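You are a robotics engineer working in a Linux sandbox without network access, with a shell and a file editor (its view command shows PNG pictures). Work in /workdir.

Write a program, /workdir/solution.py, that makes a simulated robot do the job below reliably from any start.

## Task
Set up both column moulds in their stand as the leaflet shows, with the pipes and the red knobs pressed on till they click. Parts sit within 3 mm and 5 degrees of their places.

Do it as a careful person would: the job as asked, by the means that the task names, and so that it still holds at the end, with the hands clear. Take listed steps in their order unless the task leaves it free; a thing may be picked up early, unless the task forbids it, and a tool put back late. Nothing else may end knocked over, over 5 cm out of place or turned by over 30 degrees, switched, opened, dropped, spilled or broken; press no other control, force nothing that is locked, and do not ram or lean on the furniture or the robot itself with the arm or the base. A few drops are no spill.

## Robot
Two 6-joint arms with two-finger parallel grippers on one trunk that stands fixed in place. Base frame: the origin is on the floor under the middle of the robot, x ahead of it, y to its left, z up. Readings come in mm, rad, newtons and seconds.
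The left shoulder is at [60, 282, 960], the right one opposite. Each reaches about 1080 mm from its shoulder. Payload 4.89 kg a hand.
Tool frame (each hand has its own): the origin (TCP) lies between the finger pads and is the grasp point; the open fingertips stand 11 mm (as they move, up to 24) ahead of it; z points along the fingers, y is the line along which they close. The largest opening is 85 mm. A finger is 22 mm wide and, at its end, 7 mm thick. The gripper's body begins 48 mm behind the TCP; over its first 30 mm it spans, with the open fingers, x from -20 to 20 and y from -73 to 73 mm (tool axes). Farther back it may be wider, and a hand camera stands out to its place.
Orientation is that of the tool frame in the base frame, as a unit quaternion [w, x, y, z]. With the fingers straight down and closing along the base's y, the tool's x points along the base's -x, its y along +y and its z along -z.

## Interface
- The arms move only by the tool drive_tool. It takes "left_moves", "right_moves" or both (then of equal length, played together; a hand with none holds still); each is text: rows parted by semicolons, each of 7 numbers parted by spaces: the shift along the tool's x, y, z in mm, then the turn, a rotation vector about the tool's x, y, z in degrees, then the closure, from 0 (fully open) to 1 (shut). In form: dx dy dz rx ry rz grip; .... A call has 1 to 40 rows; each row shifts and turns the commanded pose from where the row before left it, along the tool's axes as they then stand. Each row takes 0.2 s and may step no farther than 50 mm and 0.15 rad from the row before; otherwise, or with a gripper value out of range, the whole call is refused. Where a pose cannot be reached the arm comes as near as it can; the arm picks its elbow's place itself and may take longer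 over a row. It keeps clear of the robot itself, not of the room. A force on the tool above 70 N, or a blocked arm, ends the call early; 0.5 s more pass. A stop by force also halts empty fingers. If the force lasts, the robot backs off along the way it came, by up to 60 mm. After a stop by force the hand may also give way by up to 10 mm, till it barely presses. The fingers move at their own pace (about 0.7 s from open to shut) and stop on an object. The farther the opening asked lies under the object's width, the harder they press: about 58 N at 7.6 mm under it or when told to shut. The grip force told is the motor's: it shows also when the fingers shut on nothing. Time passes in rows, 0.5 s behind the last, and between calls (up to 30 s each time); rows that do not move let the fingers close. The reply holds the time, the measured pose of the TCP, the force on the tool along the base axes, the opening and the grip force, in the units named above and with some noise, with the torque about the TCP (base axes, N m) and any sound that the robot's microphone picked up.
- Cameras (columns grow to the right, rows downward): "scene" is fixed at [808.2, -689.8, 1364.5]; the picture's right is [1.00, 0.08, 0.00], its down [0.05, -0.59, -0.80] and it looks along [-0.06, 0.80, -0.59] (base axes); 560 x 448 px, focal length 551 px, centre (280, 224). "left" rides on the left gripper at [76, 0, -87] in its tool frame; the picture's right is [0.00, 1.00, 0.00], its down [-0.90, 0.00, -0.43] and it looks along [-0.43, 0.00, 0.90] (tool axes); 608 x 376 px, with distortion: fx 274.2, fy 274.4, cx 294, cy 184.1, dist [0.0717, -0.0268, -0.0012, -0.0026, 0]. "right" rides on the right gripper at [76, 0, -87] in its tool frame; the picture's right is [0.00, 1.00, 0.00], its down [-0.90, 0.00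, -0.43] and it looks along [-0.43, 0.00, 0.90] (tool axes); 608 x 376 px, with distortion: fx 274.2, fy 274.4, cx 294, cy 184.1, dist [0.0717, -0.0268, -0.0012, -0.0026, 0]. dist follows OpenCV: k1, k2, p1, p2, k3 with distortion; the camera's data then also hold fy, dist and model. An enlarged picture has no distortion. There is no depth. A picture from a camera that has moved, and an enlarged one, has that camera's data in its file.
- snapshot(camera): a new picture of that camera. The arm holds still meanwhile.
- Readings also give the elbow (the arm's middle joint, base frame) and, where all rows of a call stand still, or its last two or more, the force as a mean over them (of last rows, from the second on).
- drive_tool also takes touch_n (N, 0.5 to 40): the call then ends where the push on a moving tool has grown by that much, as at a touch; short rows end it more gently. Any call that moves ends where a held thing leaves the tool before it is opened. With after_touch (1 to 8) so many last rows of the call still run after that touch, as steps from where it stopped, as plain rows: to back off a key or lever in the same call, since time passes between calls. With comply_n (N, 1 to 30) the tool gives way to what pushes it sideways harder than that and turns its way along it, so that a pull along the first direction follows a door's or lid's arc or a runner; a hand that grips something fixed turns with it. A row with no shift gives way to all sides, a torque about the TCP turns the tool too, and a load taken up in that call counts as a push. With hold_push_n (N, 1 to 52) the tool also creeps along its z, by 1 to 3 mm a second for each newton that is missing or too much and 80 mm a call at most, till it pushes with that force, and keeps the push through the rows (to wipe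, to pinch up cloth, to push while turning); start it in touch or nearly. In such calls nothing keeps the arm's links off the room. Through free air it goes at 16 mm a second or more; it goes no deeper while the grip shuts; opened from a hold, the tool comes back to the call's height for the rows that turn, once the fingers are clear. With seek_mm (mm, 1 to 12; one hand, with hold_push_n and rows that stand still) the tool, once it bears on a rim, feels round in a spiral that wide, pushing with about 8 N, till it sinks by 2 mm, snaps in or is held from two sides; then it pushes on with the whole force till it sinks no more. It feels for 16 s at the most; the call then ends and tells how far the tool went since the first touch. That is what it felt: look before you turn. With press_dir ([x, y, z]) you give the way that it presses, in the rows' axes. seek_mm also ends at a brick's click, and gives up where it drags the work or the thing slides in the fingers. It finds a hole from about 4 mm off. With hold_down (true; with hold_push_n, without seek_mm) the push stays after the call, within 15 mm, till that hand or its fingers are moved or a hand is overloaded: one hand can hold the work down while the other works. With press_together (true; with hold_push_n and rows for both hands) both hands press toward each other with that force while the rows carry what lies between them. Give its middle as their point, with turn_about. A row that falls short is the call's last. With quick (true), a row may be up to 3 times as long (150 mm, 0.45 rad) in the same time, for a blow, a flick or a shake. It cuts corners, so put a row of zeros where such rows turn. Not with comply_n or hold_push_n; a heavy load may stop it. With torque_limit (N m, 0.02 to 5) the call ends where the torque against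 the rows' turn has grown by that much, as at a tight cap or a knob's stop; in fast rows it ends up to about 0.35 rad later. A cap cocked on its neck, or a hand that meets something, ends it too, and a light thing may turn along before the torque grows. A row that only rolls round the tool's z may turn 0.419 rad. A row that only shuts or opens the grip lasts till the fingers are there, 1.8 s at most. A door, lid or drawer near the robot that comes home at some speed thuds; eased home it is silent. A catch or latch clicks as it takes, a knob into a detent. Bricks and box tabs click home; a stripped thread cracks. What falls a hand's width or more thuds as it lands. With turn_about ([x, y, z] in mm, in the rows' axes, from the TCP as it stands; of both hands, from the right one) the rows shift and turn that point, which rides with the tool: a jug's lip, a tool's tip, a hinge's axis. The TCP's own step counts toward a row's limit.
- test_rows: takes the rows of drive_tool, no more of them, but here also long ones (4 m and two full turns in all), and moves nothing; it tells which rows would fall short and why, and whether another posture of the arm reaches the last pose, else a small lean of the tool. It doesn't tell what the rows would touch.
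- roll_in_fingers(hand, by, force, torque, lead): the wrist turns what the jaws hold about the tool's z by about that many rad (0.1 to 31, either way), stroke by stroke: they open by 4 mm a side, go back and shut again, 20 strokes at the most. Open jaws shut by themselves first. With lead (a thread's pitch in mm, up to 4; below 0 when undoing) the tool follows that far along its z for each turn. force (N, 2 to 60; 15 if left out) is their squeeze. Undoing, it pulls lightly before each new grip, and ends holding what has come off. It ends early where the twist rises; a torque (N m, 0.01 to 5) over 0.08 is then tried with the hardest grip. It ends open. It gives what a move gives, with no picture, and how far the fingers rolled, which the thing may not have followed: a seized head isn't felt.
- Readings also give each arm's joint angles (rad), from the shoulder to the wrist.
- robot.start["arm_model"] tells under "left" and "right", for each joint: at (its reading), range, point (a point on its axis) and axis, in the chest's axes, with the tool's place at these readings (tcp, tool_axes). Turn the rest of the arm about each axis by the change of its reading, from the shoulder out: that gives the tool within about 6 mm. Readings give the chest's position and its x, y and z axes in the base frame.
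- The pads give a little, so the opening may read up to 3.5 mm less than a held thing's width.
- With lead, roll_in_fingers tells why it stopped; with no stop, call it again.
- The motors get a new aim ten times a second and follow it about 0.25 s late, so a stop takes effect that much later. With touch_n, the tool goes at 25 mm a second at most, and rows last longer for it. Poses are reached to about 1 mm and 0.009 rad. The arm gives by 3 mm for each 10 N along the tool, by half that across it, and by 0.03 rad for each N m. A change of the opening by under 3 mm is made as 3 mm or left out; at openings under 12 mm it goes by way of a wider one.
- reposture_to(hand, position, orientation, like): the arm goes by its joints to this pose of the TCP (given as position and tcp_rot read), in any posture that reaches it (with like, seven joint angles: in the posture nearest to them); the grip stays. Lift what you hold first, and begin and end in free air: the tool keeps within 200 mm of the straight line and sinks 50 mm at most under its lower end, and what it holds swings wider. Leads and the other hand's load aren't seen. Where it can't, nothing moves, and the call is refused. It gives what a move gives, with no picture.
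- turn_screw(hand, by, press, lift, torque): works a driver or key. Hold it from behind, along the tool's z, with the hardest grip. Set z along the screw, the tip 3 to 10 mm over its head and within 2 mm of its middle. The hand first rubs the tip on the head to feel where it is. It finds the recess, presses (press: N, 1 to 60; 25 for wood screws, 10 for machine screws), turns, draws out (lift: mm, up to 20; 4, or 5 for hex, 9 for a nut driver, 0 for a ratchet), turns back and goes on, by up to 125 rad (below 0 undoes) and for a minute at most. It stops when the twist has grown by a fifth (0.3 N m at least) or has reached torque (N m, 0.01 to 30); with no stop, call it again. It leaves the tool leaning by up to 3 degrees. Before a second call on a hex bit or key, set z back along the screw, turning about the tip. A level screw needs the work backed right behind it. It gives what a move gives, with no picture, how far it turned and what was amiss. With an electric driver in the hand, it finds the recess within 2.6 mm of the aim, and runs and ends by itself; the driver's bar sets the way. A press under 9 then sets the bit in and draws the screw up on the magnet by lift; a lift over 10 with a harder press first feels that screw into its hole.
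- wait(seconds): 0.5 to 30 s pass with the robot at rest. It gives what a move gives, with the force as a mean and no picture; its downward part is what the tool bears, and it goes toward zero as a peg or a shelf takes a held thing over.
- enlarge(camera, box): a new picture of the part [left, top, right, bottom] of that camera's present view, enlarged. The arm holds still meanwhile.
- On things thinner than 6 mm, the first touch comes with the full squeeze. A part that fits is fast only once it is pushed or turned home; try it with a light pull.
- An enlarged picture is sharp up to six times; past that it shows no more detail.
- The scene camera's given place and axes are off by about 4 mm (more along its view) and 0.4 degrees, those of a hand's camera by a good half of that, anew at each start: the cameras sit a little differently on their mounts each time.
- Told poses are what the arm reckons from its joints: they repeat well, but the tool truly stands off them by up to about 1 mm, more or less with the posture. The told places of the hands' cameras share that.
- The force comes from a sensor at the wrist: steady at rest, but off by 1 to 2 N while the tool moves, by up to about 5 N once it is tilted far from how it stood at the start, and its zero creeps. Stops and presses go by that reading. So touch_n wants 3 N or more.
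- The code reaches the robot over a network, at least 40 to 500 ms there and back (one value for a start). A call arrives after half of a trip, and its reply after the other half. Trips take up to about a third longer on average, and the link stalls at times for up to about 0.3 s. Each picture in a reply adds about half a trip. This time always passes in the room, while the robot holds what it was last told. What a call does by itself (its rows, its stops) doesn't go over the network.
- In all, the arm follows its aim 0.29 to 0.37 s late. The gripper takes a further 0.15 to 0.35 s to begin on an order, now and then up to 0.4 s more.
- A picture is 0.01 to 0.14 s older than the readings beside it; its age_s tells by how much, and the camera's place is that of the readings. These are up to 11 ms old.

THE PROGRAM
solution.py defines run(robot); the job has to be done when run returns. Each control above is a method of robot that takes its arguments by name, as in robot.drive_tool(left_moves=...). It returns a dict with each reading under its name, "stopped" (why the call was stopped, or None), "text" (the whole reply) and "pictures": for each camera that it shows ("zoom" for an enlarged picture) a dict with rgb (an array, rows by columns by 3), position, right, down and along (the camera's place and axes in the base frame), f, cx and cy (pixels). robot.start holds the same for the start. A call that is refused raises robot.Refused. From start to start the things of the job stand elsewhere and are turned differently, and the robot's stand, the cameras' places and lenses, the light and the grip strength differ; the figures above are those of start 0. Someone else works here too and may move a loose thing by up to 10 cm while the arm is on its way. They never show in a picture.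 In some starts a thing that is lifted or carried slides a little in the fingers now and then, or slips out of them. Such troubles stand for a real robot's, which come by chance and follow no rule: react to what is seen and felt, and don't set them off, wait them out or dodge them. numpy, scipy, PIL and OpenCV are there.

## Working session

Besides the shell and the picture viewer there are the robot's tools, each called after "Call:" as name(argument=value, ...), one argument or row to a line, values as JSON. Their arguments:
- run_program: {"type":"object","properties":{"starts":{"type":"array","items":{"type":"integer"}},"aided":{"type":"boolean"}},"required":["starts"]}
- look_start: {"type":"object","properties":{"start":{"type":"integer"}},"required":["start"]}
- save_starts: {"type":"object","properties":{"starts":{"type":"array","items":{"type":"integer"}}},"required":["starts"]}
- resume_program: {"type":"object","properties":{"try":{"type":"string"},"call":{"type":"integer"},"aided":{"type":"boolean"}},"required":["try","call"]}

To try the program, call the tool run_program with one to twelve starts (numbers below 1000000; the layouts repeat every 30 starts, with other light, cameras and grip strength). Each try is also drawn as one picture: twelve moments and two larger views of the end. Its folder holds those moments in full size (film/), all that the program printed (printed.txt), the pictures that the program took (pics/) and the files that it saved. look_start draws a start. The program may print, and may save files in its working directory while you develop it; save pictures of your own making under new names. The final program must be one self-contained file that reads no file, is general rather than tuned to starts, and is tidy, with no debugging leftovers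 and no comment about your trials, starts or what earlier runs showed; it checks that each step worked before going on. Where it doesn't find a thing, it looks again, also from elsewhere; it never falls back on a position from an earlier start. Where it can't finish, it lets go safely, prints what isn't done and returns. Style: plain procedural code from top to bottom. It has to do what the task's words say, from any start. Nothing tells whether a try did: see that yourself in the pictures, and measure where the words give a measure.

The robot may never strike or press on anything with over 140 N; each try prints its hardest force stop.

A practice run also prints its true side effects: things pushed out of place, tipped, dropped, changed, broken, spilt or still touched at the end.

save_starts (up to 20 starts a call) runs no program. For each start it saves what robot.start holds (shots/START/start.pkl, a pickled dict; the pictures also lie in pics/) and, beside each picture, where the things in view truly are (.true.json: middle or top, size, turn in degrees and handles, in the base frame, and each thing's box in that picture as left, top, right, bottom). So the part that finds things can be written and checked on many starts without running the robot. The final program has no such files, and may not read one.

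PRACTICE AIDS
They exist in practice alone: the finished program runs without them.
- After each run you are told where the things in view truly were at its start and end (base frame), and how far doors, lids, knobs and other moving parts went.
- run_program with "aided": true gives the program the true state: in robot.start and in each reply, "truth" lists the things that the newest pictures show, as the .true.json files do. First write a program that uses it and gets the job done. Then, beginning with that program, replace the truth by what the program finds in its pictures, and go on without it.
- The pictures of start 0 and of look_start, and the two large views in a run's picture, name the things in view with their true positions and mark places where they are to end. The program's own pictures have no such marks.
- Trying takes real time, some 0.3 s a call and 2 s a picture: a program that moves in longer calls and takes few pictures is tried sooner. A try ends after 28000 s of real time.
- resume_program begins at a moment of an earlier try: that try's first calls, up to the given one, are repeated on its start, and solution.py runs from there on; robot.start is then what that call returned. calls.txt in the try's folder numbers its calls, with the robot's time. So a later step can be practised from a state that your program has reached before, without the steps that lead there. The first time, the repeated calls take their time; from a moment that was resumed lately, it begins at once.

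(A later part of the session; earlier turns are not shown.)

```bash
cd /workdir; sed -n 290,557p src/c_vision.py
```

```text
            places, strength = nearest_edges(lines, lever @ change, 1.5 * width * noise)
            weight = strength / (1 + ((places - lever @ change) / (width * noise)) ** 2) ** 2 / noise ** 2 / 8
            change = np.linalg.solve(np.eye(6) + (lever.T * weight) @ lever, (lever.T * weight) @ places - total)
        support = float(np.mean(strength * np.exp(-0.5 * ((places - lever @ change) / (1.5 * noise)) ** 2)))
        total = total + change
    return moved(kind, pose, spread @ total), support


def fit(kind, pose, views, spread, reach, covers=()):
    """A thing's pose near a guess that is up to `reach` mm off, and how well the views bear it out."""
    stages = [r for r in (24, 14, 14, 8, 4, 2.5) if r <= max(2 * reach, 4)]
    return polish(kind, search(kind, pose, views, spread, stages, covers)[0], views, spread, covers)


# ---------------------------------------------------------------- finding things

def ground_map(views, kind, height, middle, half, cell):
    """A kind's likeness on a level plane (rows along y), and how many eyes see each cell."""
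    count = int(2 * half / cell) + 1
    corner = np.array([middle[0] - half, middle[1] - half, height])
    total, seen, eyes = np.zeros((count, count), np.float32), np.zeros((count, count), np.float32), {}
    for view in views:
        eye, axes = camera(view)
        lens = np.array([[view["f"], 0, view["centre"][0]], [0, view["f"], view["centre"][1]], [0, 0, 1]])
        warp = lens @ axes @ np.column_stack([[cell, 0, 0], [0, cell, 0], corner - eye])
        if view.get("masked") is not state["leaflet"] or "open" not in view:
            rows, columns = np.mgrid[3:view["rgb"].shape[0]:6, 3:view["rgb"].shape[1]:6]
            rays = np.stack([columns, rows, 0 * rows + 1], -1).reshape(-1, 3) @ np.linalg.inv(lens).T @ axes
            ends = eye + rays * ((state["table"] - eye[2]) / np.minimum(rays[:, 2], -1e-3))[:, None]
            free = ~behind_hand_or_leaflet(view, ends) & (unit(rays)[:, 2] < -0.4)
            free = cv2.erode(free.reshape(rows.shape).astype(np.float32), np.ones((3, 3)))
            view["open"], view["masked"] = cv2.resize(free, view["rgb"].shape[1::-1]), state["leaflet"]
        like, free = (cv2.warpPerspective(image, warp, (count, count), flags=cv2.INTER_LINEAR | cv2.WARP_INVERSE_MAP)
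                      for image in (likeness(view, kind), view["open"]))
        total, seen = total + like * free, seen + free
        key = tuple(np.round(eye / 20))
        eyes[key] = np.maximum(eyes.get(key, 0), free)
    return total / np.maximum(seen, 1e-3), sum(eyes.values()), corner


def matches(views, kind, height, middle, half, cell, shape, size, headings, count):
    """The places and headings where a shape (+1 inside, -1 round it) fits a kind's ground map best."""
    like, eyes, corner = ground_map(views, kind, height, middle, half, cell)
    known = (eyes > 0.5).astype(np.float32)
    y, x = np.mgrid[-size:size + cell:cell, -size:size + cell:cell]
    best, best_heading = np.full(like.shape, -1.0), np.zeros(like.shape)
    for heading in headings:
        c, s = np.cos(np.radians(heading)), np.sin(np.radians(heading))
        signs, score = shape(c * x + s * y, c * y - s * x), 0
        for sign in (1, -1):
            kernel = (signs == sign) / np.sum(signs == sign)
            score = score + sign * cv2.filter2D(like * known, -1, kernel) / np.maximum(cv2.filter2D(known, -1, kernel), 0.7)
        best_heading[score > best] = heading
        best = np.maximum(best, score)
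    best[eyes < 1.5] = -1
    found = []
    for _ in range(count):
        row, column = np.unravel_index(best.argmax(), best.shape)
        found.append((corner + [column * cell, row * cell, 0], best_heading[row, column], best[row, column]))
        cv2.circle(best, (int(column), int(row)), int(24 / cell), -1.0, -1)
    return found


def oblong(x, y, half_x, half_y, band):
    return 2 * ((abs(x) < half_x) & (abs(y) < half_y)) - 1 * ((abs(x) < half_x + band) & (abs(y) < half_y + band))


def stand_shape(x, y):
    return np.where(np.hypot(abs(x) - HOLE_APART / 2, y) < HOLE_RADIUS, -1, oblong(x, y, *STAND_HALF, 8))


def leaflet_shape(x, y):
    return oblong(x - 25, y, 25, LEAFLET_HALF[1], 22) * (x < 50) * ((x < 25) | (abs(y) < LEAFLET_HALF[1]))


def find_stand(views, middle, half):
    best, best_support = None, 0.45
    for place, heading, score in matches(views, "stand", state["table"] + STAND_TOP, middle, half, 3, stand_shape, 123,
                                         range(0, 180, 5), 3):
        pose, support = fit("stand", (place, spin(heading)), views, freedom([8, 8, 8], [0, 0, 4]), 8)
        if score > 0.4 and support > best_support:
            best, best_support = pose, support
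    return best


def find_leaflet(views):
    """The middle of the leaflet's lower edge, with x toward its back; it faces the stand."""
    stand, spread = state["stand"][0], freedom([12, 12, 1], [0, 0, 3])
    found = matches(views, "leaflet", state["table"], stand, 520, 4, leaflet_shape, 240, range(-90, 91, 3), 60)
    guesses = [(place, spin(heading)) for place, heading, score in found if score > 0.3]
    fits = [search("leaflet", pose, views, spread, (36, 20, 10)) for pose in guesses if to_local(pose, stand)[0] < -50]
    pose, score = max(fits, key=lambda found: found[1], default=(None, 0.0))
    if score < 0.25:
        return None
    fits = [search("leaflet", (to_base(pose, [0, aside, 0]), pose[1]), views, spread, (20, 10)) for aside in (-40, -20, 0, 20, 40)]
    return max(fits, key=lambda found: found[1])[0]


def find_board(views, near):
    """The pose of the board that lies under or right beside a point."""
    found = matches(views, "wood", state["table"] + BOARD, near, 300, 2,
                    lambda x, y: oblong(x, y, BOARD_HALF, BOARD_HALF, 14), 164, range(0, 90, 2), 40)
    return next(((place, spin(heading)) for place, heading, score in found if score > 0.3 and apart(place, near) < 150), None)


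def calibrate(hand, far, near):
    """Adjust the camera's mount and the stand's pose till views from several sides agree. False if they don't."""
    start, numbers = at_height(state["stand"], state["table"] + STAND_TOP), np.zeros(9)
    spread = np.array([2.5, 2.5, 2.5, 0.005, 0.005, 0.005, 20, 20, 0.2])

    def apply(values):
        values = values * spread
        state["mount"][hand] = values[:6]
        return start[0] + [*values[6:8], 0], turn(UP * values[8]) @ start[1]

    sightings = []
    for view in far + near:
        pose, support = fit("stand", state["stand"], [view], freedom(4, [0.5, 0.5, 2]), 7)
        lines = gather_lines("stand", pose, [view], 2.5)
        if support > 0.4:
            places, strength = nearest_edges(lines, 0 * lines["step"], 0 * lines["step"] + 0.6)
            good = (strength > 0.5) & (abs(places) < 0.8)
            points, across = lines["points"][good], lines["across"][good]
            seen = project(view, points + places[good, None] * across)[0]
            normal = unit(project(view, points + across)[0] - project(view, points)[0])
            sightings.append((view, to_local(pose, points), seen, normal * lines["pixel"][good, None]))

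    def misfits(values):
        pose = apply(values)
        return [((project(view, to_base(pose, points))[0] - seen) * normal).sum(1) for view, points, seen, normal in sightings]

    if sum(sighting[0] is view for sighting in sightings for view in near) < 3:
        return False
    numbers = least_squares(lambda values: np.concatenate([1.5 * values] + misfits(values)), numbers).x
    state["stand"] = apply(numbers)
    return np.median([np.abs(errors).mean() for errors in misfits(numbers)]) < 0.7


def lowest(kind, pose):
    profile, axis = np.array(PROFILE[kind]), pose[1][:, 2]
    return pose[0][2] + np.min(profile[:, 1] * axis[2] - profile[:, 0] * np.hypot(*axis[:2]))


def resting(kind, place, axis, floor):
    """A part on a floor with its middle, or a rod with its disc, over a place."""
    pose = level(place - axis * (0 if kind == "rod" else LENGTH[kind] / 2)), swing(UP, axis)
    return at_height(pose, floor - lowest(kind, pose))


def attitudes(kind, heading):
    """The ways a part's axis may point when it is at rest."""
    if kind == "pipe":
        return [UP if heading is None else spin(heading)[:, 0]]
    slopes = {"rod": [-0.12], "knob": [0.1, -0.7, 0.8]}.get(kind, [0.0])
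    return [UP] + [-UP] * (kind != "rod") + [unit(way + slope * UP) for way in circle(1.0, 12) for slope in slopes]


def seeds(kind, views, middle, half, floor):
    """Guesses at parts of a kind: place, heading (of a lying pipe) and score."""
    radius = RADIUS[kind]
    height = floor + {"rod": 4, "pipe": 45}.get(kind, LENGTH[kind] / 2)
    found = [(place, None, score) for place, _, score in matches(
        views, kind, height, middle, half, 2, lambda x, y: 2 * (np.hypot(x, y) < radius) - 1 * (np.hypot(x, y) < radius + 16),
        radius + 17 - (radius + 17) % 2, [0], 4)]
    if kind == "pipe":
        found += matches(views, kind, floor + radius, middle, half, 3, lambda x, y: oblong(x, y, 55, 25, 12), 78,
                         range(0, 180, 10), 4)
    return [seed for seed in found if seed[2] > {"rod": 0.1, "lid": 0.15}.get(kind, 0.25)]


def merit(kind, pose, views, covers=()):
    """About 1 where a pose's outline bounds the part's colour and lies on edges, under 0.4 where not."""
    wide, close = (gather_lines(kind, pose, views, reach, covers) for reach in (8, 2.5))
    if wide is None or wide["silhouette"].sum() < 12:
        return 0.0
    outer, noise = wide["silhouette"], np.maximum(close["pixel"], 0.3 if kind == "knob" else 0.45)
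    places, strength = nearest_edges(close, 0 * noise, noise)
    on_edge = strength * np.exp(-0.5 * (places / noise) ** 2)
    inner = np.sum(on_edge[~outer] - (0.5 if kind == "knob" else 0.3)) / max(outer.sum(), np.sum(~outer))
    return float(0.5 * responses(wide)[0][outer, SAMPLES].mean() + 0.5 * on_edge[outer].mean() + 0.4 * inner)


def shaft_shown(disc, ways, views):
    """For directions from a rod's disc: how clearly, from 0 to 1, all views show a thin bar there."""
    points, scores = disc + ways[:, None] * np.linspace(35, 145, 12)[:, None], []
    for view in views:
        sight = disc - camera(view)[0]
        image = cv2.GaussianBlur(np.log(view["rgb"] + 20), (0, 0), max(view["f"] / np.linalg.norm(sight), 0.6))
        across = unit(np.cross(ways, sight))[:, None]
        grids = [project(view, points + aside * across)[0].astype(np.float32) for aside in (-6, 0, 6)]
        left, middle, right = (cv2.remap(image, grid, None, cv2.INTER_LINEAR) for grid in grids)
        step = np.minimum(*(np.linalg.norm(middle - side, axis=2) for side in (left, right)))
        scores.append(ramp(step - np.linalg.norm(left - right, axis=2) / 2, 0, 0.25).mean(1))
    return (np.min(scores, 0) + np.mean(scores, 0)) / 2


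def shaft_way(disc, views):
    """The likeliest direction of a rod's shaft, out of many spread evenly round its disc."""
    count = np.arange(24000)
    rising = 1 - 1.45 * (count + 0.5) / len(count)
    around = np.pi * (3 - np.sqrt(5)) * count
    ways = np.column_stack([np.sqrt(1 - rising ** 2) * np.cos(around), np.sqrt(1 - rising ** 2) * np.sin(around), rising])
    ways = ways[disc[2] + ways[:, 2] * LENGTH["rod"] > state["table"] - 4]
    return ways[shaft_shown(disc, ways, views).argmax()]


def turned_over(kind, pose, views, covers=()):
    """The fit of a part that fills the same room the other way up: (merit, pose)."""
    _, low, high = CORES[kind][-1]
    pose = fit(kind, (to_base(pose, (low + high) * UP), pose[1] * [1, -1, -1]), views, freedom(2, 4), 2, covers)[0]
    return merit(kind, pose, views, covers), pose


def best_attitude(kind, views, place, heading, floor):
    """The best of several guesses at one part, fitted: (merit, pose)."""
    guesses = [resting(kind, place, axis, floor) for axis in attitudes(kind, heading)]
    spread = freedom([8, 8, 6], [4, 4, 12] if kind == "pipe" and heading is None else 12)
    rough = [search(kind, pose, views, spread, (14, 10)) for pose in (guesses[:1] if kind == "knob" else guesses)]
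    best = max(rough, key=lambda found: found[1])[0]
    if kind == "knob":
        starts = [shifted(pose, middle_of(kind, best) - middle_of(kind, pose)) for pose in guesses]
    elif kind == "rod":
        disc, way = to_base(best, 2 * UP), shaft_way(to_base(best, 2 * UP), views)
        starts = [rough[0][0], best, (disc - 2 * way, swing(UP, way))]
    else:
        starts = [pose for pose, _ in rough[:2] + sorted(rough[2:], key=lambda found: -found[1])[:3]]
    plumbed = [moved(kind, pose, np.array([0, 0, 0, *rotvec(swing(pose[1][:, 2], UP * pose[1][2, 2]))]))
               for pose in starts if abs(pose[1][2, 2]) > 0.95]
    fits = [(-1.0, best)]
    for poses, spread, bonus in ((starts, freedom(2, 15) if kind == "knob" else spread, 0.0), (plumbed, freedom(5, 0.3), 0.02)):
        for pose in poses:
            pose = fit(kind, pose, views, spread, 2 if kind == "knob" else 4)[0]
            if lowest(kind, pose) > state["table"] - 5 and abs(lowest(kind, pose) - floor) < 26:
                shaft = shaft_shown(to_base(pose, 2 * UP), pose[1].T[2:], views)[0] - 0.4 if kind == "rod" else 0.0
                fits.append((merit(kind, pose, views) + bonus + 0.03 * (pose[1][2, 2] > 0.8) + 0.4 * shaft, pose))
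    best = max(fits, key=lambda found: found[0])
    if kind in ("cup", "lid") and best[0] > SURE[kind] - 0.1:
        for lean in circle(0.35, 6):
            pose = fit(kind, moved(kind, best[1], np.array([0, 0, 0, *lean])), views, freedom(3, 10), 2)[0]
            fits.append((merit(kind, pose, views), pose))
        best = max(fits, key=lambda found: found[0])
        return max(best, turned_over(kind, best[1], views), key=lambda found: found[0])
    return best


def overlapping(kind, a, b):
    along = np.outer(np.linspace(0.1, 0.9, 9), UP * LENGTH[kind])
    gaps = np.linalg.norm(to_base(a, along)[:, None] - to_base(b, along), axis=2)
    return gaps.min() < (1.5 * RADIUS[kind] if kind != "rod" else 6) or np.linalg.norm(a[0] - b[0]) < RADIUS[kind]


def find_parts(kind, views, middle, half, floors=None):
    """The poses of the loose parts of a kind that the views show at about the floors' heights, the surest first."""
    found = []
    for floor in floors or [state["table"] + BOARD / 2]:
        for place, heading, _ in seeds(kind, views, middle, half, floor):
            sharpest = {}
            for view in sorted(views, key=lambda view: np.linalg.norm(view["at"] - place) / view["f"]):
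                if in_sight(view, place + circle(RADIUS[kind], 6)).mean() > 0.8:
                    sharpest.setdefault(tuple(np.round(view["at"] / 20)), view)
            if len(sharpest) > 1:
                found.append(best_attitude(kind, list(sharpest.values())[:3], place, heading, floor))
    parts, fitted = [], [pose for other, pose in fitted_parts() if other == kind]
    for value, pose in sorted(found, key=lambda part: -part[0]):
        in_hole = any(apart(pose[0], hole(column)) < 20 for column in (0, 1)) and lowest(kind, pose) < state["table"] + 5
        if value > SURE[kind] and not in_hole and not any(overlapping(kind, pose, other) for other in parts + fitted):
            parts.append(pose)
    return parts
```

```bash
cd /workdir; cat src/d_plan.py
```

```text
# ---------------------------------------------------------------- what stands where

def hole(column):
    return to_base(state["stand"], [(column - 0.5) * HOLE_APART, 0, 0])


def seat(kind, column):
    return hole(column) + SEAT[kind] * UP, np.eye(3)


def fitted(kind, column):
    """A part in a mould is kept in the stand's frame, since it moves with the stand."""
    return chained(state["stand"], state["fitted"][kind, column])


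def fitted_parts(but=None):
    return [(kind, fitted(kind, column)) for kind, column in state["fitted"] if (kind, column) != but]


def lacking(kind):
    """The moulds that have no such part yet, the farther one first."""
    return [column for column in sorted((0, 1), key=lambda column: -hole(column)[0]) if (kind, column) not in state["fitted"]]


def part_cloud(kind, slack=0.0):
    rings = []
    for low, high in zip(PROFILE[kind], PROFILE[kind][1:]):
        count = int(np.hypot(*np.subtract(high, low)) / 6) + 1
        for radius, height in np.linspace(low, high, count, endpoint=False):
            rings.append(circle(max(radius - slack, 0), int(radius * 1.2) + 1) + height * UP)
    return np.vstack(rings)


def sheet(corner, first, second, spacing):
    a, b = np.meshgrid(*(np.linspace(0, 1, int(np.linalg.norm(side) / spacing) + 2) for side in (first, second)))
    return corner + np.outer(a, first) + np.outer(b, second)


def obstacles(but=None, slack=0.0):
    """Points on all that the hand must not meet. With slack, loose parts are thinner and bare wood lower."""
    clouds = [state["boards"] - 2 * slack * UP] + [to_base(pose, part_cloud(kind)) for kind, pose in fitted_parts()]
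    clouds += [to_base(pose, part_cloud(kind, slack)) for kind in ORDER for pose in state["loose"][kind] if pose is not but]
    if state["stand"] is not None:
        x, y = np.add(STAND_HALF, 5)
        clouds.append(to_base(state["stand"], sheet([-x, -y, -1.5], [2 * x, 0, 0], [0, 2 * y, 0], 6)))
    if state["leaflet"] is not None:
        ridge = 2 * LEAFLET_HALF[0] * (turn([0, -np.radians(LEAFLET_SLOPE), 0])[:, 0]) + 6 * UP
        half = LEAFLET_HALF[1] + 4
        for foot in (np.array([-4.0, 0, 0]), np.array([LEAFLET_DEPTH + 4, 0, 0])):
            clouds.append(to_base(state["leaflet"], sheet(foot - [0, half, 0], ridge - foot, [0, 2 * half, 0], 10)))
    return np.vstack(clouds)


def blocked(hand, pose, width, cloud, margin, held=None):
    """Whether a tool pose is out of reach, or the arm, the hand or a held (kind, pose) would meet something."""
    arm = posture(hand, pose)
    if arm is None or abs(arm[1]) > ROLL_LIMIT:
        return True
    spheres, boxes = arm[0], gripper_boxes(width)
    ends = to_base(pose, corners(boxes))
    if ends[:2, :, 2].min() < state["table"] + 1.2 or ends[4:, :, 2].min() < state["table"] + BOARD + 6:
        return True
    body = np.vstack([ends.reshape(-1, 3), spheres[:3, :3] - np.outer(spheres[:3, 3], [1, 0, 0])])
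    if ((body[:, 0] < TRUNK_FRONT) & (abs(body[:, 1]) < TRUNK_HALF_WIDTH)).any():
        return True
    for *centre, radius in spheres[spheres[:, 2] - spheres[:, 3] < cloud[:, 2].max(initial=state["table"]) + 20]:
        if centre[2] - radius < state["table"] + 20 or (((cloud - centre) ** 2).sum(1) < (radius + 12) ** 2).any():
            return True
    near = to_local(pose, cloud[((cloud - pose[0]) ** 2).sum(1) < 260 ** 2])
    at_hand = near[(abs(near[:, 0]) < 125) & (abs(near[:, 1]) < 100) & (near[:, 2] < 45)][:, None]
    room = margin + 4.0 * (np.arange(len(boxes)) > 3)[:, None]
    if ((at_hand > boxes[:, 0] - room) & (at_hand < boxes[:, 1] + room)).all(2).any():
        return True
    if held is None:
        return False
    local = to_local(held[1], near)
    return lowest(held[0], chained(pose, held[1])) < state["table"] + BOARD + margin or any(
        ((np.hypot(local[:, 0], local[:, 1]) < radius + margin) & (abs(local[:, 2] - (low + high) / 2) < (high - low) / 2 + margin)).any()
        for radius, low, high in CORES[held[0]])


# ---------------------------------------------------------------- planning

def leg_is_free(hand, a, b, width, cloud, held):
    poses = [a] + steps_between(a, b, 16.0, 0.1)
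    if any(blocked(hand, pose, width, cloud, 10.0, held) for pose in poses[1:]):
        return False
    rolls = [arm[1] for pose in poses if (arm := posture(hand, pose))]
    return np.abs(np.diff(rolls)).max(initial=0) < 90


def route(hand, start, goal, width, cloud, held=None):
    """Poses that lead to a goal: straight there, or up, across as low as is free, and down."""
    if leg_is_free(hand, start, goal, width, cloud, held):
        return [goal]
    rolls = [arm[1] for pose in (start, goal) if (arm := posture(hand, pose))] or [0.0]
    middle = np.maximum((start[0] + goal[0]) / 2, [380, -1000, 0])
    wanted = min((fingers_down(yaw) for yaw in range(0, 360, 15)),
                 key=lambda rotation: abs((posture(hand, (middle, rotation)) or (0, 999))[1] - np.mean(rolls)))
    for height in min(start[0][2], goal[0][2]) + np.array([0, 30, 60, 90, 130, 170, 220, 280, 340]):
        up, down = (at_height(pose, max(height, pose[0][2])) for pose in (start, goal))
        for via in ([], [at_height((middle, wanted), max(up[0][2], down[0][2]))]):
            path = [up] + via + [down]
            if all(leg_is_free(hand, a, b, width, cloud, held) for a, b in zip(path, path[1:])):
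                return path + [goal]
    return None


def viewpoints(hand, target, distance, asides, yaw=0.0, tilt=0.0):
    """Sets of free tool poses, side by side, that look at a target about as asked; the nearest to that first."""
    cloud, ahead = obstacles(), heading_of(target - state["shoulder"][hand] * [1, 0.3, 1])
    changes = [(abs(more_yaw) / 30 + abs(more_tilt) / 12 + farther / 40, more_yaw, more_tilt, farther)
               for more_yaw in range(-150, 181, 30) for more_tilt in (0, 13, -13, 26, -26) for farther in (0, 50, 110, 200)]
    for _, more_yaw, more_tilt, farther in sorted(changes):
        rotation = fingers_down(ahead + yaw + more_yaw, tilt + more_tilt)
        middle = target - rotation @ ((distance + farther) * AIM + CAMERA_AT)
        poses = [(middle + aside * rotation[:, 1], rotation) for aside in asides]
        if not any(blocked(hand, pose, FULL_OPENING, cloud, 15.0) for pose in poses):
            yield poses


def grasps(kind, part):
    """Ways to grip a part across its axis, the best first; after setbacks, the order is varied."""
    axis, found = part[1][:, 2], []
    chance = RANDOM.uniform(0, max(state["setbacks"] - 1, 0), 360)
    ends = [(part[0], axis)] + [(to_base(part, LENGTH[kind] * UP), -axis)] * (kind == "pipe")
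    for foot, axis in ends:
        frame = foot, spin(heading_of(axis)) @ turn([0, np.radians(angle(axis, UP)), 0])
        for slant in range(-180, 180, 5):
            for around in range(0, 360, 15):
                rotation = frame[1] @ state["turns"][around, slant]
                lean, sideways = np.degrees(np.arccos(np.clip(-rotation[2, 2], -1, 1))), abs(rotation[2, 1])
                if lean > 56 or sideways > 0.45:
                    continue
                cost = (lean / 25) ** 2 + (slant / 25) ** 2 + 4 * sideways + 2 * max(-rotation[2, 0], 0) + chance[around]
                for rank, (height, reach) in enumerate(GRIPS[kind]):
                    pose = to_base(frame, height * UP) + (reach - tip_lead(WIDTH[kind])) * rotation[:, 2], rotation
                    for hand in HANDS:
                        outward = unit(level(foot - state["shoulder"][hand]))
                        effort = apart(foot, state["shoulder"][hand]) / 150 + 0.5 * rotation[:, 0] @ outward
                        found.append((cost + 1.5 * rank + effort, hand, pose, frame, (hand, slant, rank)))
    return sorted(found, key=lambda grasp: grasp[0])


def wide_enough(hand, kind, pose, cloud, gaps):
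    """The widest opening, with one of these gaps at each pad, at which the hand is free in a pose; or None."""
    if not blocked(hand, pose, WIDTH[kind], cloud, 2.0):
        for gap in gaps:
            if not blocked(hand, pose, WIDTH[kind] + 2 * gap, cloud, 2.0):
                return WIDTH[kind] + 2 * gap
    return None


def placing(hand, kind, held, goal, cloud, hover):
    """The tool's pose and opening for letting a held part go at a goal, turned about the vertical as suits."""
    options = []
    for yaw in range(0, 360, 15):
        part = moved(kind, goal, np.array([0, 0, 0, 0, 0, np.radians(yaw)]))
        pose = chained(part, inverse(held))
        if arm := posture(hand, pose):
            options.append((abs(arm[1]) / 90 + 3 * sideways_share(hand, pose), yaw, pose))
    for gaps in ([9.0], [6.0, 4.0]):
        for _, _, pose in sorted(options, key=lambda option: option[:2]):
            width = wide_enough(hand, kind, pose, cloud, gaps)
            if width and not blocked(hand, shifted(pose, hover * UP), width, cloud, 4.0):
                yield pose, width


def sideways_share(hand, pose):
    """Near 1 where the fingers point across the arm's plane, which is where the wrist locks."""
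    return float(pose[1][:, 2] @ np.cross(UP, unit(level(pose[0] - state["shoulder"][hand])))) ** 2


def hover_height(kind):
    """How far over its seat a held part waits, so that the camera sees past it to where it goes."""
    return {"cup": 110.0, "pipe": 70.0, "rod": 160.0, "lid": 150.0, "knob": 62.0}[kind]


def free_spots(kind, near):
    """Places on the bare mat where a part can be put down, the roomiest and handiest first."""
    spots, chosen = state["mat"], []
    room = cKDTree(level(obstacles())).query(level(spots))[0]
    mat_round = cKDTree(spots).query_ball_point(spots, 40, return_length=True)
    cost = 0.12 * apart(spots, 0.6 * state["stand"][0] + [160, 0, 0]) + 0.08 * apart(spots, near)
    cost += np.maximum(330 - spots[:, 0], 0) - np.minimum(room, 130) - 0.5 * mat_round
    for index in np.argsort(cost):
        if room[index] > max(RADIUS[kind], LENGTH[kind] / 2) + 25 and all(apart(spots[index], spot) > 90 for spot in chosen):
            chosen.append(spots[index])
    return chosen[:6]


def resting_goals(kind, near):
    """Sets of poses in which a part can be put down to be gripped anew: upright, lying, upside down."""
    spots, sets = free_spots(kind, near), []
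    for tilt in {"rod": (0, 97), "pipe": (0, 90)}.get(kind, (0, 90, 180)):
        rotation = turn([0, np.radians(tilt), 0])
        goals = [(level(spot - rotation[:, 2] * LENGTH[kind] / 2), rotation) for spot in spots]
        sets.append([at_height(goal, state["table"] + 2 - lowest(kind, goal)) for goal in goals])
    return sets if spots else []


def can_be_raised(kind, part, cloud):
    """Whether a hand could come at a lying part from the side of its top, so as to stand it up."""
    pose = to_base(part, LENGTH[kind] * UP) + 30 * UP, fingers_down(heading_of(part[1][:, 2]), 45)
    return not all(blocked(hand, pose, FULL_OPENING, cloud, 12.0) for hand in HANDS)


def put_plans(hand, kind, held, goals, hover, cloud):
    """Ways to put a held part at one of some goals with the tool level from side to side and not too slanted."""
    for goal in goals:
        lying = abs(goal[1][2, 2]) < 0.9
        for roll in range(0, 360, 15):
            rolled = goal[0], goal[1] @ spin(roll)
            rotation = rolled[1] @ held[1].T
            if abs(rotation[2, 1]) < 0.14 and -rotation[2, 2] > 0.5:
                for pose, width in placing(hand, kind, held, rolled, cloud, hover):
                    if not lying or can_be_raised(kind, chained(pose, held), cloud):
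                        yield pose, width
                if not lying:
                    break


def plans(kind, part, goals, hover, slack):
    """Ways to take a part and bring it to one of some goals, the best first."""
    cloud, puts, own = obstacles(part, slack), {}, part_cloud(kind)
    for cost, hand, pose, frame, hold in grasps(kind, part):
        held = relative(pose, frame)
        if puts.get(hold, True) is None or not (width := wide_enough(hand, kind, pose, cloud, (9.0, 6.0, 4.0))):
            continue
        if any(blocked(hand, shifted(pose, -back * pose[1][:, 2]), width, cloud, 2.0) for back in (15, 30, APPROACH)):
            continue
        if hold not in puts:
            palm, points = gripper_boxes(WIDTH[kind])[8:], to_base(held, own)[:, None]
            fouls = ((points > palm[:, 0] - 5) & (points < palm[:, 1] + 5)).all(2).any()
            puts[hold] = None if fouls else next(put_plans(hand, kind, held, goals, hover, cloud), None)
        if puts[hold]:
            yield {"cost": cost, "hand": hand, "kind": kind, "part": part, "grasp": pose, "width": width, "held": held,
                   "put": puts[hold][0], "release": puts[hold][1], "hover": hover}
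```

```bash
cd /workdir; sed -n 1,310p src/e_job.py
```

```text
# ---------------------------------------------------------------- going and looking

def travel(hand, goal, held=None, but=None):
    path = route(hand, state["aim"][hand], goal, opening(hand), obstacles(but), held)
    return path is not None and reaches(hand, path) and drive(hand, path, 26.0 if held else 42.0) is None


def parking(hand):
    return np.array([420.0, SIDE[hand] * 520, PARK_HEIGHT]), fingers_down()


def park(hand):
    if np.linalg.norm(tool(hand)[0] - parking(hand)[0]) > 30 and not travel(hand, parking(hand)):
        rise(hand, PARK_HEIGHT)
        drive(hand, [parking(hand)])


def hands_for(point):
    return sorted(HANDS, key=lambda hand: apart(point, state["shoulder"][hand]))


def views_of(hands, target, distance, asides, radii, yaw=0.0, tilt=0.0, pans=(0,)):
    """Enlarged views of a target, so many mm wide round it, from places side by side."""
    for hand in hands:
        for poses, _ in zip(viewpoints(hand, target, distance, asides, yaw, tilt), range(6)):
            park(OTHER[hand])
            set_opening(hand, FULL_OPENING)
            views = []
            for pose in sorted(poses, key=lambda pose: apart(pose[0], tool(hand)[0])):
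                if not travel(hand, pose):
                    break
                views += [look(hand, target + pan * pose[1][:, 1], radius) for radius in radii for pan in pans]
            else:
                return views
    return []


def remember(kind, found, views):
    """Put newly seen parts on the map, in place of those that are no longer where they were."""
    old = [pose for pose in state["loose"][kind] if not any(overlapping(kind, pose, new) for new in found)]
    old.sort(key=lambda pose: sum(in_sight(view, middle_of(kind, pose)[None])[0] for view in views))
    state["loose"][kind] = (found + old)[:2 - sum(other == kind for other, _ in state["fitted"])]


def cells(views, kind, height, middle, half, cell, clearance):
    """The points of a level plane that look like a kind of surface for so many mm all round."""
    like, eyes, corner = ground_map(views, kind, height, middle, half, cell)
    inner = cv2.distanceTransform(((like > 0.5) & (eyes > 0.5)).astype(np.uint8), cv2.DIST_L2, 3) * cell > clearance
    rows, columns = np.nonzero(inner)
    return corner + cell * np.stack([columns, rows, 0 * rows], 1)


def overview(middle):
    """High views of the table round a point, from both hands."""
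    views = []
    for hand in HANDS:
        own = []
        for ahead, aside in ((-80, 270), (180, 270), (180, 70), (-80, 70)):
            target = middle + [ahead, SIDE[hand] * aside, 0]
            own += views_of([hand], target, 540, [0], [205], pans=(200, -200))
        if own and hand not in state["judged"]:
            state["cast"][hand] = colour_cast(own)
            state["judged"].add(hand)
        views += own
    return views


def touch(hands, point, width, cloud, yaws=range(0, 360, 15)):
    """Lower the fingertips, or the palm of the wide open hand, gently onto a point. Returns the hand if it touched."""
    goal = point + (PALM_LEAD if width == FULL_OPENING else tip_lead(width)) * UP
    clear = point[2] + tip_lead(width) + 40
    for hand in hands:
        poses = [(goal, fingers_down(yaw)) for yaw in yaws]
        poses = [pose for pose in poses if not any(blocked(hand, shifted(pose, up * UP), width, cloud, 2.0) for up in (4, 30))]
        for pose in sorted(poses, key=lambda pose: angle(pose[1][:, 0], tool(hand)[1][:, 0]))[:4]:
            park(OTHER[hand])
            if travel(hand, at_height(pose, clear)):
                set_opening(hand, width)
                if settle(hand, shifted(pose, 16 * UP)) and drive(hand, [shifted(pose, -10 * UP)], step=1.2, touch_n=5):
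                    return hand
                rise(hand, clear + 10)
                return None
    return None


def find_things():
    """Put the stand, the leaflet and the parts on the map. Returns the views that show them."""
    scene = state["robot"].start["pictures"]["scene"]
    middle = scene["position"] + np.asarray(scene["along"]) * (NOMINAL_TABLE - scene["position"][2]) / scene["along"][2]
    views = []
    for shift in ([0, 0, 0], [200, 0, 0], [0, 250, 0], [0, -250, 0]):
        views += overview(np.clip(middle + shift, [360, -250, 0], [750, 250, 2000]))
        state["stand"] = find_stand(views, middle, 600)
        if state["stand"] is not None:
            break
    else:
        return []
    state["leaflet"] = None
    state["leaflet"] = find_leaflet(views) or find_leaflet(views + overview(state["stand"][0] + [120, 0, 0]))
    for kind in ORDER:
        remember(kind, find_parts(kind, views, state["stand"][0], 640), views)
    return views


def gauge(views):
    """Learn the table's height by touching the stand, then how the cameras sit. False if the stand has moved."""
    hand = touch(hands_for(state["stand"][0]), state["stand"][0], 3.0, obstacles())
    if hand is None:
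        return False
    state["stand"] = at_height(state["stand"], tool(hand)[0][2] - tip_lead(3.0))
    state["table"] = state["stand"][0][2] - STAND_TOP
    rise(hand, tool(hand)[0][2] + 60)
    agreed = True
    for hand in HANDS[::-1]:
        near = views_of([hand], state["stand"][0], 330, [-110, 110], [105])
        for yaw, tilt in ((-70, -5), (0, 25), (70, -5)):
            near += views_of([hand], state["stand"][0], 200, [0], [90], yaw, tilt)
        agreed &= calibrate(hand, [view for view in views if view["hand"] == hand], near)
    return agreed


def get_bearings():
    """Map the table and calibrate on the stand; begin anew if the two don't agree."""
    for _ in range(4):
        state.update(table=NOMINAL_TABLE, mount={hand: np.zeros(6) for hand in HANDS})
        views = find_things()
        if not views:
            return False
        if gauge(views):
            break
    state["mat"] = cells(views, "mat", state["table"], state["stand"][0], 480, 10, 40)
    pipes = [middle_of("pipe", pipe) for pipe in state["loose"]["pipe"]]
    state["pipe board"] = find_board(views, np.mean(pipes, 0)) if pipes else None
    return True


def floors_near(kind, point):
    """The heights at which a part may have come to rest round a point."""
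    ledges = LEDGES[kind] if apart(point, state["stand"][0]) < 220 else ()
    return [state["table"] + BOARD / 2] + [state["stand"][0][2] + ledge for ledge in ledges]


def survey(kind, target, aslant):
    """Look closely round a point, bring the map up to date, and return the parts of a kind seen there."""
    close = {"rod": 110, "pipe": 85}.get(kind, RADIUS[kind] + 25)
    yaw, tilt = RANDOM.uniform([-70, -20], [70, 0]) * aslant
    views = views_of(hands_for(target), target, 340, [-90, 90], [135, close], yaw, tilt)
    wanted = []
    if views:
        for other in ORDER[ORDER.index(kind):]:
            found = find_parts(other, views, target, 220, floors_near(kind, target) if other == kind else None)
            remember(other, found, views)
            wanted += [pose for pose in found if other == kind and any(pose is known for known in state["loose"][kind])]
        state["boards"] = cells(views, "wood", state["table"] + BOARD, target, 110, 4, 0) - 1.0 * UP
    return wanted


def examine(kind, part):
    """A part's pose as close views show it now, or None if it is not near where the map has it."""
    for _ in range(3):
        target = middle_of(kind, part)
        found = survey(kind, target, state["setbacks"] % 2) or survey(kind, target, True)
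        if not found:
            return None
        part = min(found, key=lambda pose: apart(middle_of(kind, pose), target))
        if np.linalg.norm(middle_of(kind, part) - target) < 22:
            break
    return part


def search_table(kind):
    """Look all over the table, outward from where such a part was last known, till one turns up."""
    last = middle_of(kind, state["loose"][kind][0]) if state["loose"][kind] else state["stand"][0]
    spots = [np.array([x, y, state["table"]]) for x in range(280, 1000, 200) for y in range(-520, 700, 240)]
    for spot in [state["stand"][0] + 50 * UP] + sorted(spots, key=lambda spot: apart(spot, last))[:18]:
        views = views_of(hands_for(spot), spot, 440, [-100, 100], [170], RANDOM.uniform(-45, 45))
        if views and any(examine(kind, part) for part in find_parts(kind, views, spot, 280, floors_near(kind, spot))):
            return True
    return False


def track_stand(views, covers):
    """Bring the stand's pose up to date; False if it is not near where it was."""
    pose, support = fit("stand", state["stand"], views, freedom([3, 3, 0.3], [0, 0, 1.5]), 5, covers)
    if support > 0.4:
        state["stand"] = pose
    return support > 0.4


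def refind_stand(hands):
    for distance in (440, 560):
        views = views_of(hands, state["stand"][0], distance, [-90, 90], [0.4 * distance])
        pose = find_stand(views, state["stand"][0], 220) if views else None
        if pose is not None:
            flipped = pose[1][:, 0] @ state["stand"][1][:, 0] < 0
            state["stand"] = at_height((pose[0], pose[1] @ spin(180 * flipped)), state["stand"][0][2])
            return True
    return False


def track_part(kind, column, views, covers, play):
    spread = freedom([play, play, 0.3], [0.5, 0.5, 0.1])
    pose, support = fit(kind, fitted(kind, column), views, spread, 3, fitted_parts((kind, column)) + covers)
    if support > 0.5:
        state["fitted"][kind, column] = relative(state["stand"], pose)
    return support > 0.5


def is_seated(hand, kind, column):
    """Look whether a part sits in its place in a mould, and note it on the map either way."""
    state["fitted"][kind, column] = relative(state["stand"], seat(kind, column))
    for yaw in (0, 60, -60):
        top = seat(kind, column)[0] + (LENGTH[kind] - 10) * UP
        views = views_of([hand, OTHER[hand]], top, 270, [-90, 90], [140, 55], yaw)
        if not views or not track_stand(views[::2], fitted_parts()):
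            refind_stand([hand, OTHER[hand]])
            continue
        close, covers = views[1::2], fitted_parts((kind, column))
        pose, support = fit(kind, seat(kind, column), close, freedom([2, 2, 3], [3, 3, 0.1]), 6, covers)
        off = middle_of(kind, pose) - middle_of(kind, seat(kind, column))
        if kind in ("cup", "lid") and turned_over(kind, pose, close, covers)[0] > merit(kind, pose, close, covers):
            continue
        if support > 0.4 and np.hypot(*off[:2]) < 3.5 and abs(off[2]) < 3 and angle(pose[1][:, 2], UP) < 4:
            state["fitted"][kind, column] = relative(state["stand"], pose)
            if kind == "lid":
                track_part("rod", column, close, [], 2.0)
            return True
    del state["fitted"][kind, column]
    return False


# ---------------------------------------------------------------- handling

def choose(kind, part, goals, hover, slack):
    """The best plan for a part that the arm can really follow."""
    failed = []
    for plan in plans(kind, part, goals, hover, slack):
        if sum(put is plan["put"] for put in failed) >= 4:
            continue
        hand, grasp, cloud = plan["hand"], plan["grasp"], obstacles(part, slack)
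        before = shifted(grasp, -APPROACH * grasp[1][:, 2])
        there = route(hand, state["aim"][hand], before, plan["width"], obstacles())
        onward = route(hand, grasp, shifted(plan["put"], hover * UP), WIDTH[kind], cloud, (kind, plan["held"]))
        park(OTHER[hand])
        if there and onward and reaches(hand, there + [grasp] + onward + [plan["put"]]):
            return plan
        failed.append(plan["put"])
        if len(failed) == 20:
            break
    return None


def holding(hand, kind):
    return WIDTH[kind] - min(4.5, WIDTH[kind] / 2) < opening(hand) < WIDTH[kind] + 3


def back_off(hand, width):
    """Open the fingers and lift them clear of what they held."""
    set_opening(hand, width)
    rise(hand, tool(hand)[0][2] + 70)


def pick(plan):
    hand, kind, part, grasp = plan["hand"], plan["kind"], plan["part"], plan["grasp"]
    if not travel(hand, shifted(grasp, -APPROACH * grasp[1][:, 2])):
        return False
    view = look(hand, middle_of(kind, part), RADIUS[kind] + LENGTH[kind] / 3 + 20)
    seen, support = fit(kind, part, [view], freedom([3, 3, 0.4], [0.3, 0.3, 0.3]), 6)
    shift = level(seen[0] - part[0])
    if (support < 0.5 and merit(kind, seen, [view]) < SURE[kind] - 0.1) or np.linalg.norm(shift) > 7:
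        return False
    set_opening(hand, plan["width"])
    grasp = shifted(grasp, shift)
    drive(hand, [shifted(grasp, -back * grasp[1][:, 2]) for back in (APPROACH - 5, 0)], step=2, touch_n=6)
    if np.linalg.norm(tool(hand)[0] - grasp[0]) < 3.5:
        set_opening(hand, WIDTH[kind] - 9)
        if holding(hand, kind):
            plan["held"] = relative(tool(hand), chained(grasp, plan["held"]))
            plan["held"][0][1] -= to_base(plan["held"], GRIPS[kind][0][0] * UP)[1]
            state["loose"][kind] = [pose for pose in state["loose"][kind] if pose is not part]
            return True
    back_off(hand, plan["width"])
    return False


def lose(plan):
    """Note that the part is no longer in the hand, but somewhere below it."""
    hand, kind = plan["hand"], plan["kind"]
    below = resting(kind, middle_of(kind, chained(tool(hand), plan["held"])), UP, state["table"])
    state["loose"][kind].insert(0, below)
    back_off(hand, plan["release"])
    return below


def carry(plan):
    """Bring the held part to hover over where it is to be put."""
    hand, kind = plan["hand"], plan["kind"]
    goal = shifted(plan["put"], plan["hover"] * UP)
    for _ in range(2):
        arrived = travel(hand, goal, (kind, plan["held"]))
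        if arrived or not holding(hand, kind):
            break
    return arrived and holding(hand, kind)


def measure_held(plan):
    """See how the part lies in the fingers now; it may have slid down or swung between the pads."""
    hand, kind = plan["hand"], plan["kind"]
```

```bash
cd /workdir; sed -n 310,593p src/e_job.py
```

```text
    hand, kind = plan["hand"], plan["kind"]
    now, low_part = tool(hand), to_base(plan["held"], min(LENGTH[kind] / 2, 40) * UP)
    views = [look(hand, to_base(now, low_part), RADIUS[kind] + min(LENGTH[kind] / 4, 20) + 8)]
    spread = freedom([3, 1.2, 4], [0.7, 4, 0.7], now[1])
    for swings in ((0,), (12, -12, 25, -25)):
        fits = []
        for degrees in swings:
            pose = chained((now[0], now[1] @ turn([0, np.radians(degrees), 0])), plan["held"])
            for slide in range(0, min(int(LENGTH[kind] / 2), 45), 8):
                seen = fit(kind, shifted(pose, -slide * UP), views, spread * (2 if degrees else 1), 5)[0]
                fits.append((merit(kind, seen, views) - 0.03 * (slide > 0), seen))
        value, seen = max(fits, key=lambda found: found[0])
        if value > SURE[kind]:
            plan["held"] = relative(now, seen)
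            return True
    return False


def upright_at(plan, foot):
    """The tool's pose in which the held part stands upright with its foot at a point."""
    rotation = tool(plan["hand"])[1]
    rotation = swing(rotation @ plan["held"][1][:, 2], UP) @ rotation
    return foot - rotation @ plan["held"][0], rotation


def way_in(kind, column):
    """The points that a part's foot passes, from just over the opening down to a little under its seat."""
    centre = hole(column)
    for under in TAKEN_BY[kind][:1]:
        centre = to_base(fitted(under, column), LENGTH[under] * UP)
    bottom = level(centre) + seat(kind, column)[0][2] * UP
    points = [bottom + (ENTRY[kind] + 5) * UP, bottom - 3 * UP]
    if kind == "lid":
        tip = to_base(fitted("rod", column), LENGTH["rod"] * UP)
        points = [tip + 5 * UP, tip - 14 * UP] + points
    return points


def insert(plan, column):
    """Lower the held part into its mould, after a look at both. True once it is in and let go."""
    hand, kind, heard = plan["hand"], plan["kind"], state["clicks"]
    for attempt, nudge in enumerate(((0, 0), (0, 0), (1.2, 0), (-1.2, 0), (0, 1.2), (0, -1.2))):
        if not carry(plan):
            return False
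        wide, close = look(hand, state["stand"][0], 120), look(hand, way_in(kind, column)[0], RADIUS[kind] + 18)
        measure_held(plan)
        covers = [(kind, chained(tool(hand), plan["held"]))]
        seen = [track_stand([wide, close], covers + fitted_parts())]
        seen += [track_part(under, column, [close], covers, 0.8) for under in TAKEN_BY[kind]]
        if not any(seen[1:] if attempt and TAKEN_BY[kind] else seen):
            return False
        aside = level(tool(hand)[1][:, 1])
        path = [upright_at(plan, foot + nudge[0] * np.cross(aside, UP) + nudge[1] * aside) for foot in way_in(kind, column)]
        plan["put"] = shifted(path[-1], 3 * UP)
        above = [at_height(path[0], max(tool(hand)[0][2], path[0][0][2] + 8)), shifted(path[0], 8 * UP)]
        if not drive(hand, above, step=4, touch_n=6) and settle(hand, path[0]):
            drive(hand, path[1:], step=1.5, touch_n=4)
        if not holding(hand, kind):
            return False
        if state["clicks"] > heard or tool(hand)[0][2] - plan["put"][0][2] < min(ENTRY[kind] / 2, 12):
            back_off(hand, plan["release"])
            return True
        rise(hand, plan["put"][0][2] + plan["hover"])
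    return False


def put_down(plan):
    """Carry the held part over its spot on the mat and set it down there. False if it didn't get there."""
    hand, kind = plan["hand"], plan["kind"]
    if not carry(plan):
        return False
    spot = chained(plan["put"], plan["held"])
    if measure_held(plan) and spot[1][2, 2] > 0.99:
        plan["put"] = upright_at(plan, spot[0])
        drive(hand, [at_height(plan["put"], max(tool(hand)[0][2], plan["put"][0][2] + 12))], step=4, touch_n=6)
    lower(plan)
    return True


def lower(plan):
    """Lower the held part till it rests on something, and let it go."""
    hand, kind = plan["hand"], plan["kind"]
    drop = lowest(kind, chained(tool(hand), plan["held"])) - state["table"] + 8
    drive(hand, [shifted(state["aim"][hand], -drop * UP)], step=1.5, touch_n=4)
    state["loose"][kind].insert(0, chained(tool(hand), plan["held"]))
    back_off(hand, plan["release"])


def give_up(plan):
    """Get a part that could not be placed out of the hand: onto free mat, or else straight down."""
    hand, kind = plan["hand"], plan["kind"]
    puts = (put for goals in resting_goals(kind, tool(hand)[0])
            for put in put_plans(hand, kind, plan["held"], goals, PUT_HOVER, obstacles()))
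    for (plan["put"], plan["release"]), _ in zip(puts, range(6)):
        plan["hover"] = PUT_HOVER
        if put_down(plan):
            return
        if not holding(hand, kind):
            lose(plan)
            return
    lower(plan)


def press(hand, kind, column, forces):
    """Push a part home from above, harder each time, till a click is heard."""
    heard, cloud = state["clicks"], obstacles()
    top = level(way_in(kind, column)[-1]) + (seat(kind, column)[0][2] + LENGTH[kind]) * UP
    state["fitted"][kind, column] = relative(state["stand"], seat(kind, column))
    if hand := touch([hand, OTHER[hand]], top, PRESS_OPENING[kind], cloud):
        for force in forces:
            if state["clicks"] > heard or stand_still(hand, 8, hold_push_n=force, hold_down=True):
                break
        state["aim"][hand] = tool(hand)[0], state["aim"][hand][1]
        rise(hand, top[2] + 75)
    del state["fitted"][kind, column]


def roll_clear(kind, part):
    """Roll a lying part under the fingertips, a little way off what it rests against."""
    if kind == "rod" or abs(part[1][2, 2]) > 0.4:
        return False
    _, low, high = CORES[kind][-1]
    middle, cloud = to_base(part, (low + high) / 2 * UP), obstacles(part)
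    walls, across = cKDTree(cloud[cloud[:, 2] > lowest(kind, part) + 5]), unit(np.cross(part[1][:, 2], UP))
    away = max((across, -across), key=lambda way: walls.query(middle + 30 * way)[0])
    for behind in (7, 0):
        top = middle + RADIUS[kind] * UP - behind * away
        if hand := touch(hands_for(top), top, 3.0, cloud, heading_of(away) + np.array([0, 180, 15, -15, 165, 195])):
            drive(hand, [shifted(state["aim"][hand], 2 * (behind + 8) * away)], step=2, hold_push_n=4)
            state["aim"][hand] = tool(hand)
            rise(hand, top[2] + 90)
            return True
    return False


def way_to_mat(kind, part, slack):
    return next(filter(None, (choose(kind, part, goals, PUT_HOVER, slack) for goals in resting_goals(kind, part[0]))), None)


def plan_for(kind, part, column):
    """A part's way: into the mould if a grip allows it, else onto the mat to be gripped anew."""
    for slack in (0.0, 5.0):
        if plan := choose(kind, part, [seat(kind, column)], hover_height(kind), slack):
            return dict(plan, direct=True)
        if plan := way_to_mat(kind, part, slack):
            return dict(plan, direct=False)
    return None


def next_plan(kind, column):
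    """Look at the loose parts of a kind till one has a plan. Failing that, free one or search for one."""
    stuck = None
    for part in sorted(state["loose"][kind], key=lambda part: ease(kind, part, column)):
        if part := examine(kind, part):
            if plan := plan_for(kind, part, column):
                return plan
            stuck = part
    if not (stuck and roll_clear(kind, stuck)) and not search_table(kind):
        state["setbacks"] += 3
    return None


def ease(kind, part, column):
    return next(plans(kind, part, [seat(kind, column)], hover_height(kind), 0.0), {"cost": 99.0})["cost"]


def secure(hand, kind, column, heard):
    """Press home a part that has been put in, and see that it is seated; if not, it counts as loose again."""
    for again in (False, True):
        if kind in CLICKING and state["clicks"] == heard:
            press(hand, kind, column, PRESS_FORCES)
        elif again and kind != "rod":
            press(hand, kind, column, PRESS_FORCES[:1])
        seated, clicked = is_seated(hand, kind, column), state["clicks"] > heard
        if seated and (clicked or kind not in CLICKING):
            return
        state["fitted"].pop((kind, column), None)
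    if seated or (clicked and kind in CLICKING):
        state["fitted"][kind, column] = relative(state["stand"], seat(kind, column))
        state["doubts"].append(f"the {kind} of mould {column + 1} " + ("did not click" if seated else "was not seen in place"))
    else:
        state["loose"][kind].insert(0, seat(kind, column))


def recover(plan, column, heard):
    """After a part was dropped or would not go in: free the hand and see what is in the moulds now."""
    hand, kind = plan["hand"], plan["kind"]
    if holding(hand, kind):
        give_up(plan)
        refind_stand(hands_for(state["stand"][0]))
        if kind == "pipe" and not is_seated(hand, "cup", column):
            state["loose"]["cup"].append(seat("cup", column))
        return
    below = lose(plan)
    column = min(lacking(kind), key=lambda column: apart(below[0], hole(column)))
    if apart(below[0], hole(column)) < 90 and (state["clicks"] > heard or is_seated(hand, kind, column)):
        state["loose"][kind] = [pose for pose in state["loose"][kind] if pose is not below]
        state["fitted"].pop((kind, column), None)
        secure(hand, kind, column, heard)


def fit_one(kind, column):
    """One try at getting a part into a mould, or a step toward that."""
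    plan = next_plan(kind, column)
    if plan is None or not pick(plan):
        state["setbacks"] += 1
        return
    heard, state["setbacks"] = state["clicks"], 0
    if plan["direct"] and insert(plan, column):
        secure(plan["hand"], kind, column, heard)
    elif plan["direct"] or not put_down(plan):
        recover(plan, column, heard)


def teeters(pipe):
    """Whether a pipe lies along the very edge of its board, from where it could roll away."""
    if state["pipe board"] is None:
        return False
    middle, axis = to_local(state["pipe board"], middle_of("pipe", pipe)), pipe[1][:, 2] @ state["pipe board"][1]
    along_edge = (abs(abs(middle) - BOARD_HALF) < 11) & (abs(axis) < 0.6)
    on_board = abs(middle[:2]).max() < BOARD_HALF + 11 and middle[2] > RADIUS["pipe"] - 6
    return on_board and abs(axis[2]) < 0.07 and along_edge[:2].any()


def steady_pipes():
    """Stand a teetering pipe up on the mat before the work begins beside it."""
    for pipe in list(state["loose"]["pipe"]):
        pipe = examine("pipe", pipe)
        if pipe is not None and teeters(pipe):
            plan = way_to_mat("pipe", pipe, 0.0)
            if plan and pick(plan) and not put_down(plan):
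                if holding(plan["hand"], "pipe"):
                    give_up(plan)
                else:
                    lose(plan)


def build():
    """Fit the parts in the leaflet's order, till none lacks or many tries have brought nothing."""
    most, tries = 0, 0
    while (kind := next(filter(lacking, ORDER), None)) and state["setbacks"] < 8 and tries < MOST_TRIES:
        fit_one(kind, lacking(kind)[0])
        most, tries = (most + 1, 0) if len(state["fitted"]) > most else (most, tries + 1)


def let_go(hand):
    """Set down whatever a hand still holds, straight below it."""
    state["aim"][hand] = tool(hand)
    if opening(hand) > state["asked"][hand] + 2:
        drive(hand, [at_height(tool(hand), state["table"] + 25)], step=2, touch_n=4)
        back_off(hand, opening(hand) + 12)


def run(robot):
    state.update(robot=robot, reading=robot.start, clicks=0, table=NOMINAL_TABLE, stand=None, leaflet=None, fitted={},
                 loose={kind: [] for kind in ORDER}, boards=np.zeros((0, 3)), judged=set(), doubts=[], setbacks=0)
    state["turns"] = {(around, slant): fingers_down(around, slant) for around in range(0, 360, 15) for slant in range(-180, 180, 5)}
    for key in ("aim", "asked", "cast", "shoulder"):
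        state[key] = {}
    for hand in HANDS:
        state["aim"][hand], state["asked"][hand], state["cast"][hand] = tool(hand), FULL_OPENING, 0.0
        state["shoulder"][hand] = np.add(robot.start["chest position"], robot.start["arm_model"][hand]["point"][0])

    try:
        for hand in HANDS:
            rise(hand, PARK_HEIGHT)
        for hand in HANDS:
            park(hand)
        if get_bearings():
            steady_pipes()
            build()
    except robot.Refused as refusal:
        print("The robot refused a call:", refusal)
    for hand in HANDS:
        let_go(hand)
        park(hand)

    undone = [f"{kind} of mould {column + 1}" for kind in ORDER for column in (0, 1) if (kind, column) not in state["fitted"]]
    if undone:
        print("Not done:", ", ".join(undone))
    elif state["doubts"]:
        print("All parts are in, but", " and ".join(state["doubts"]))
    else:
        print("Both moulds are set up.")
```

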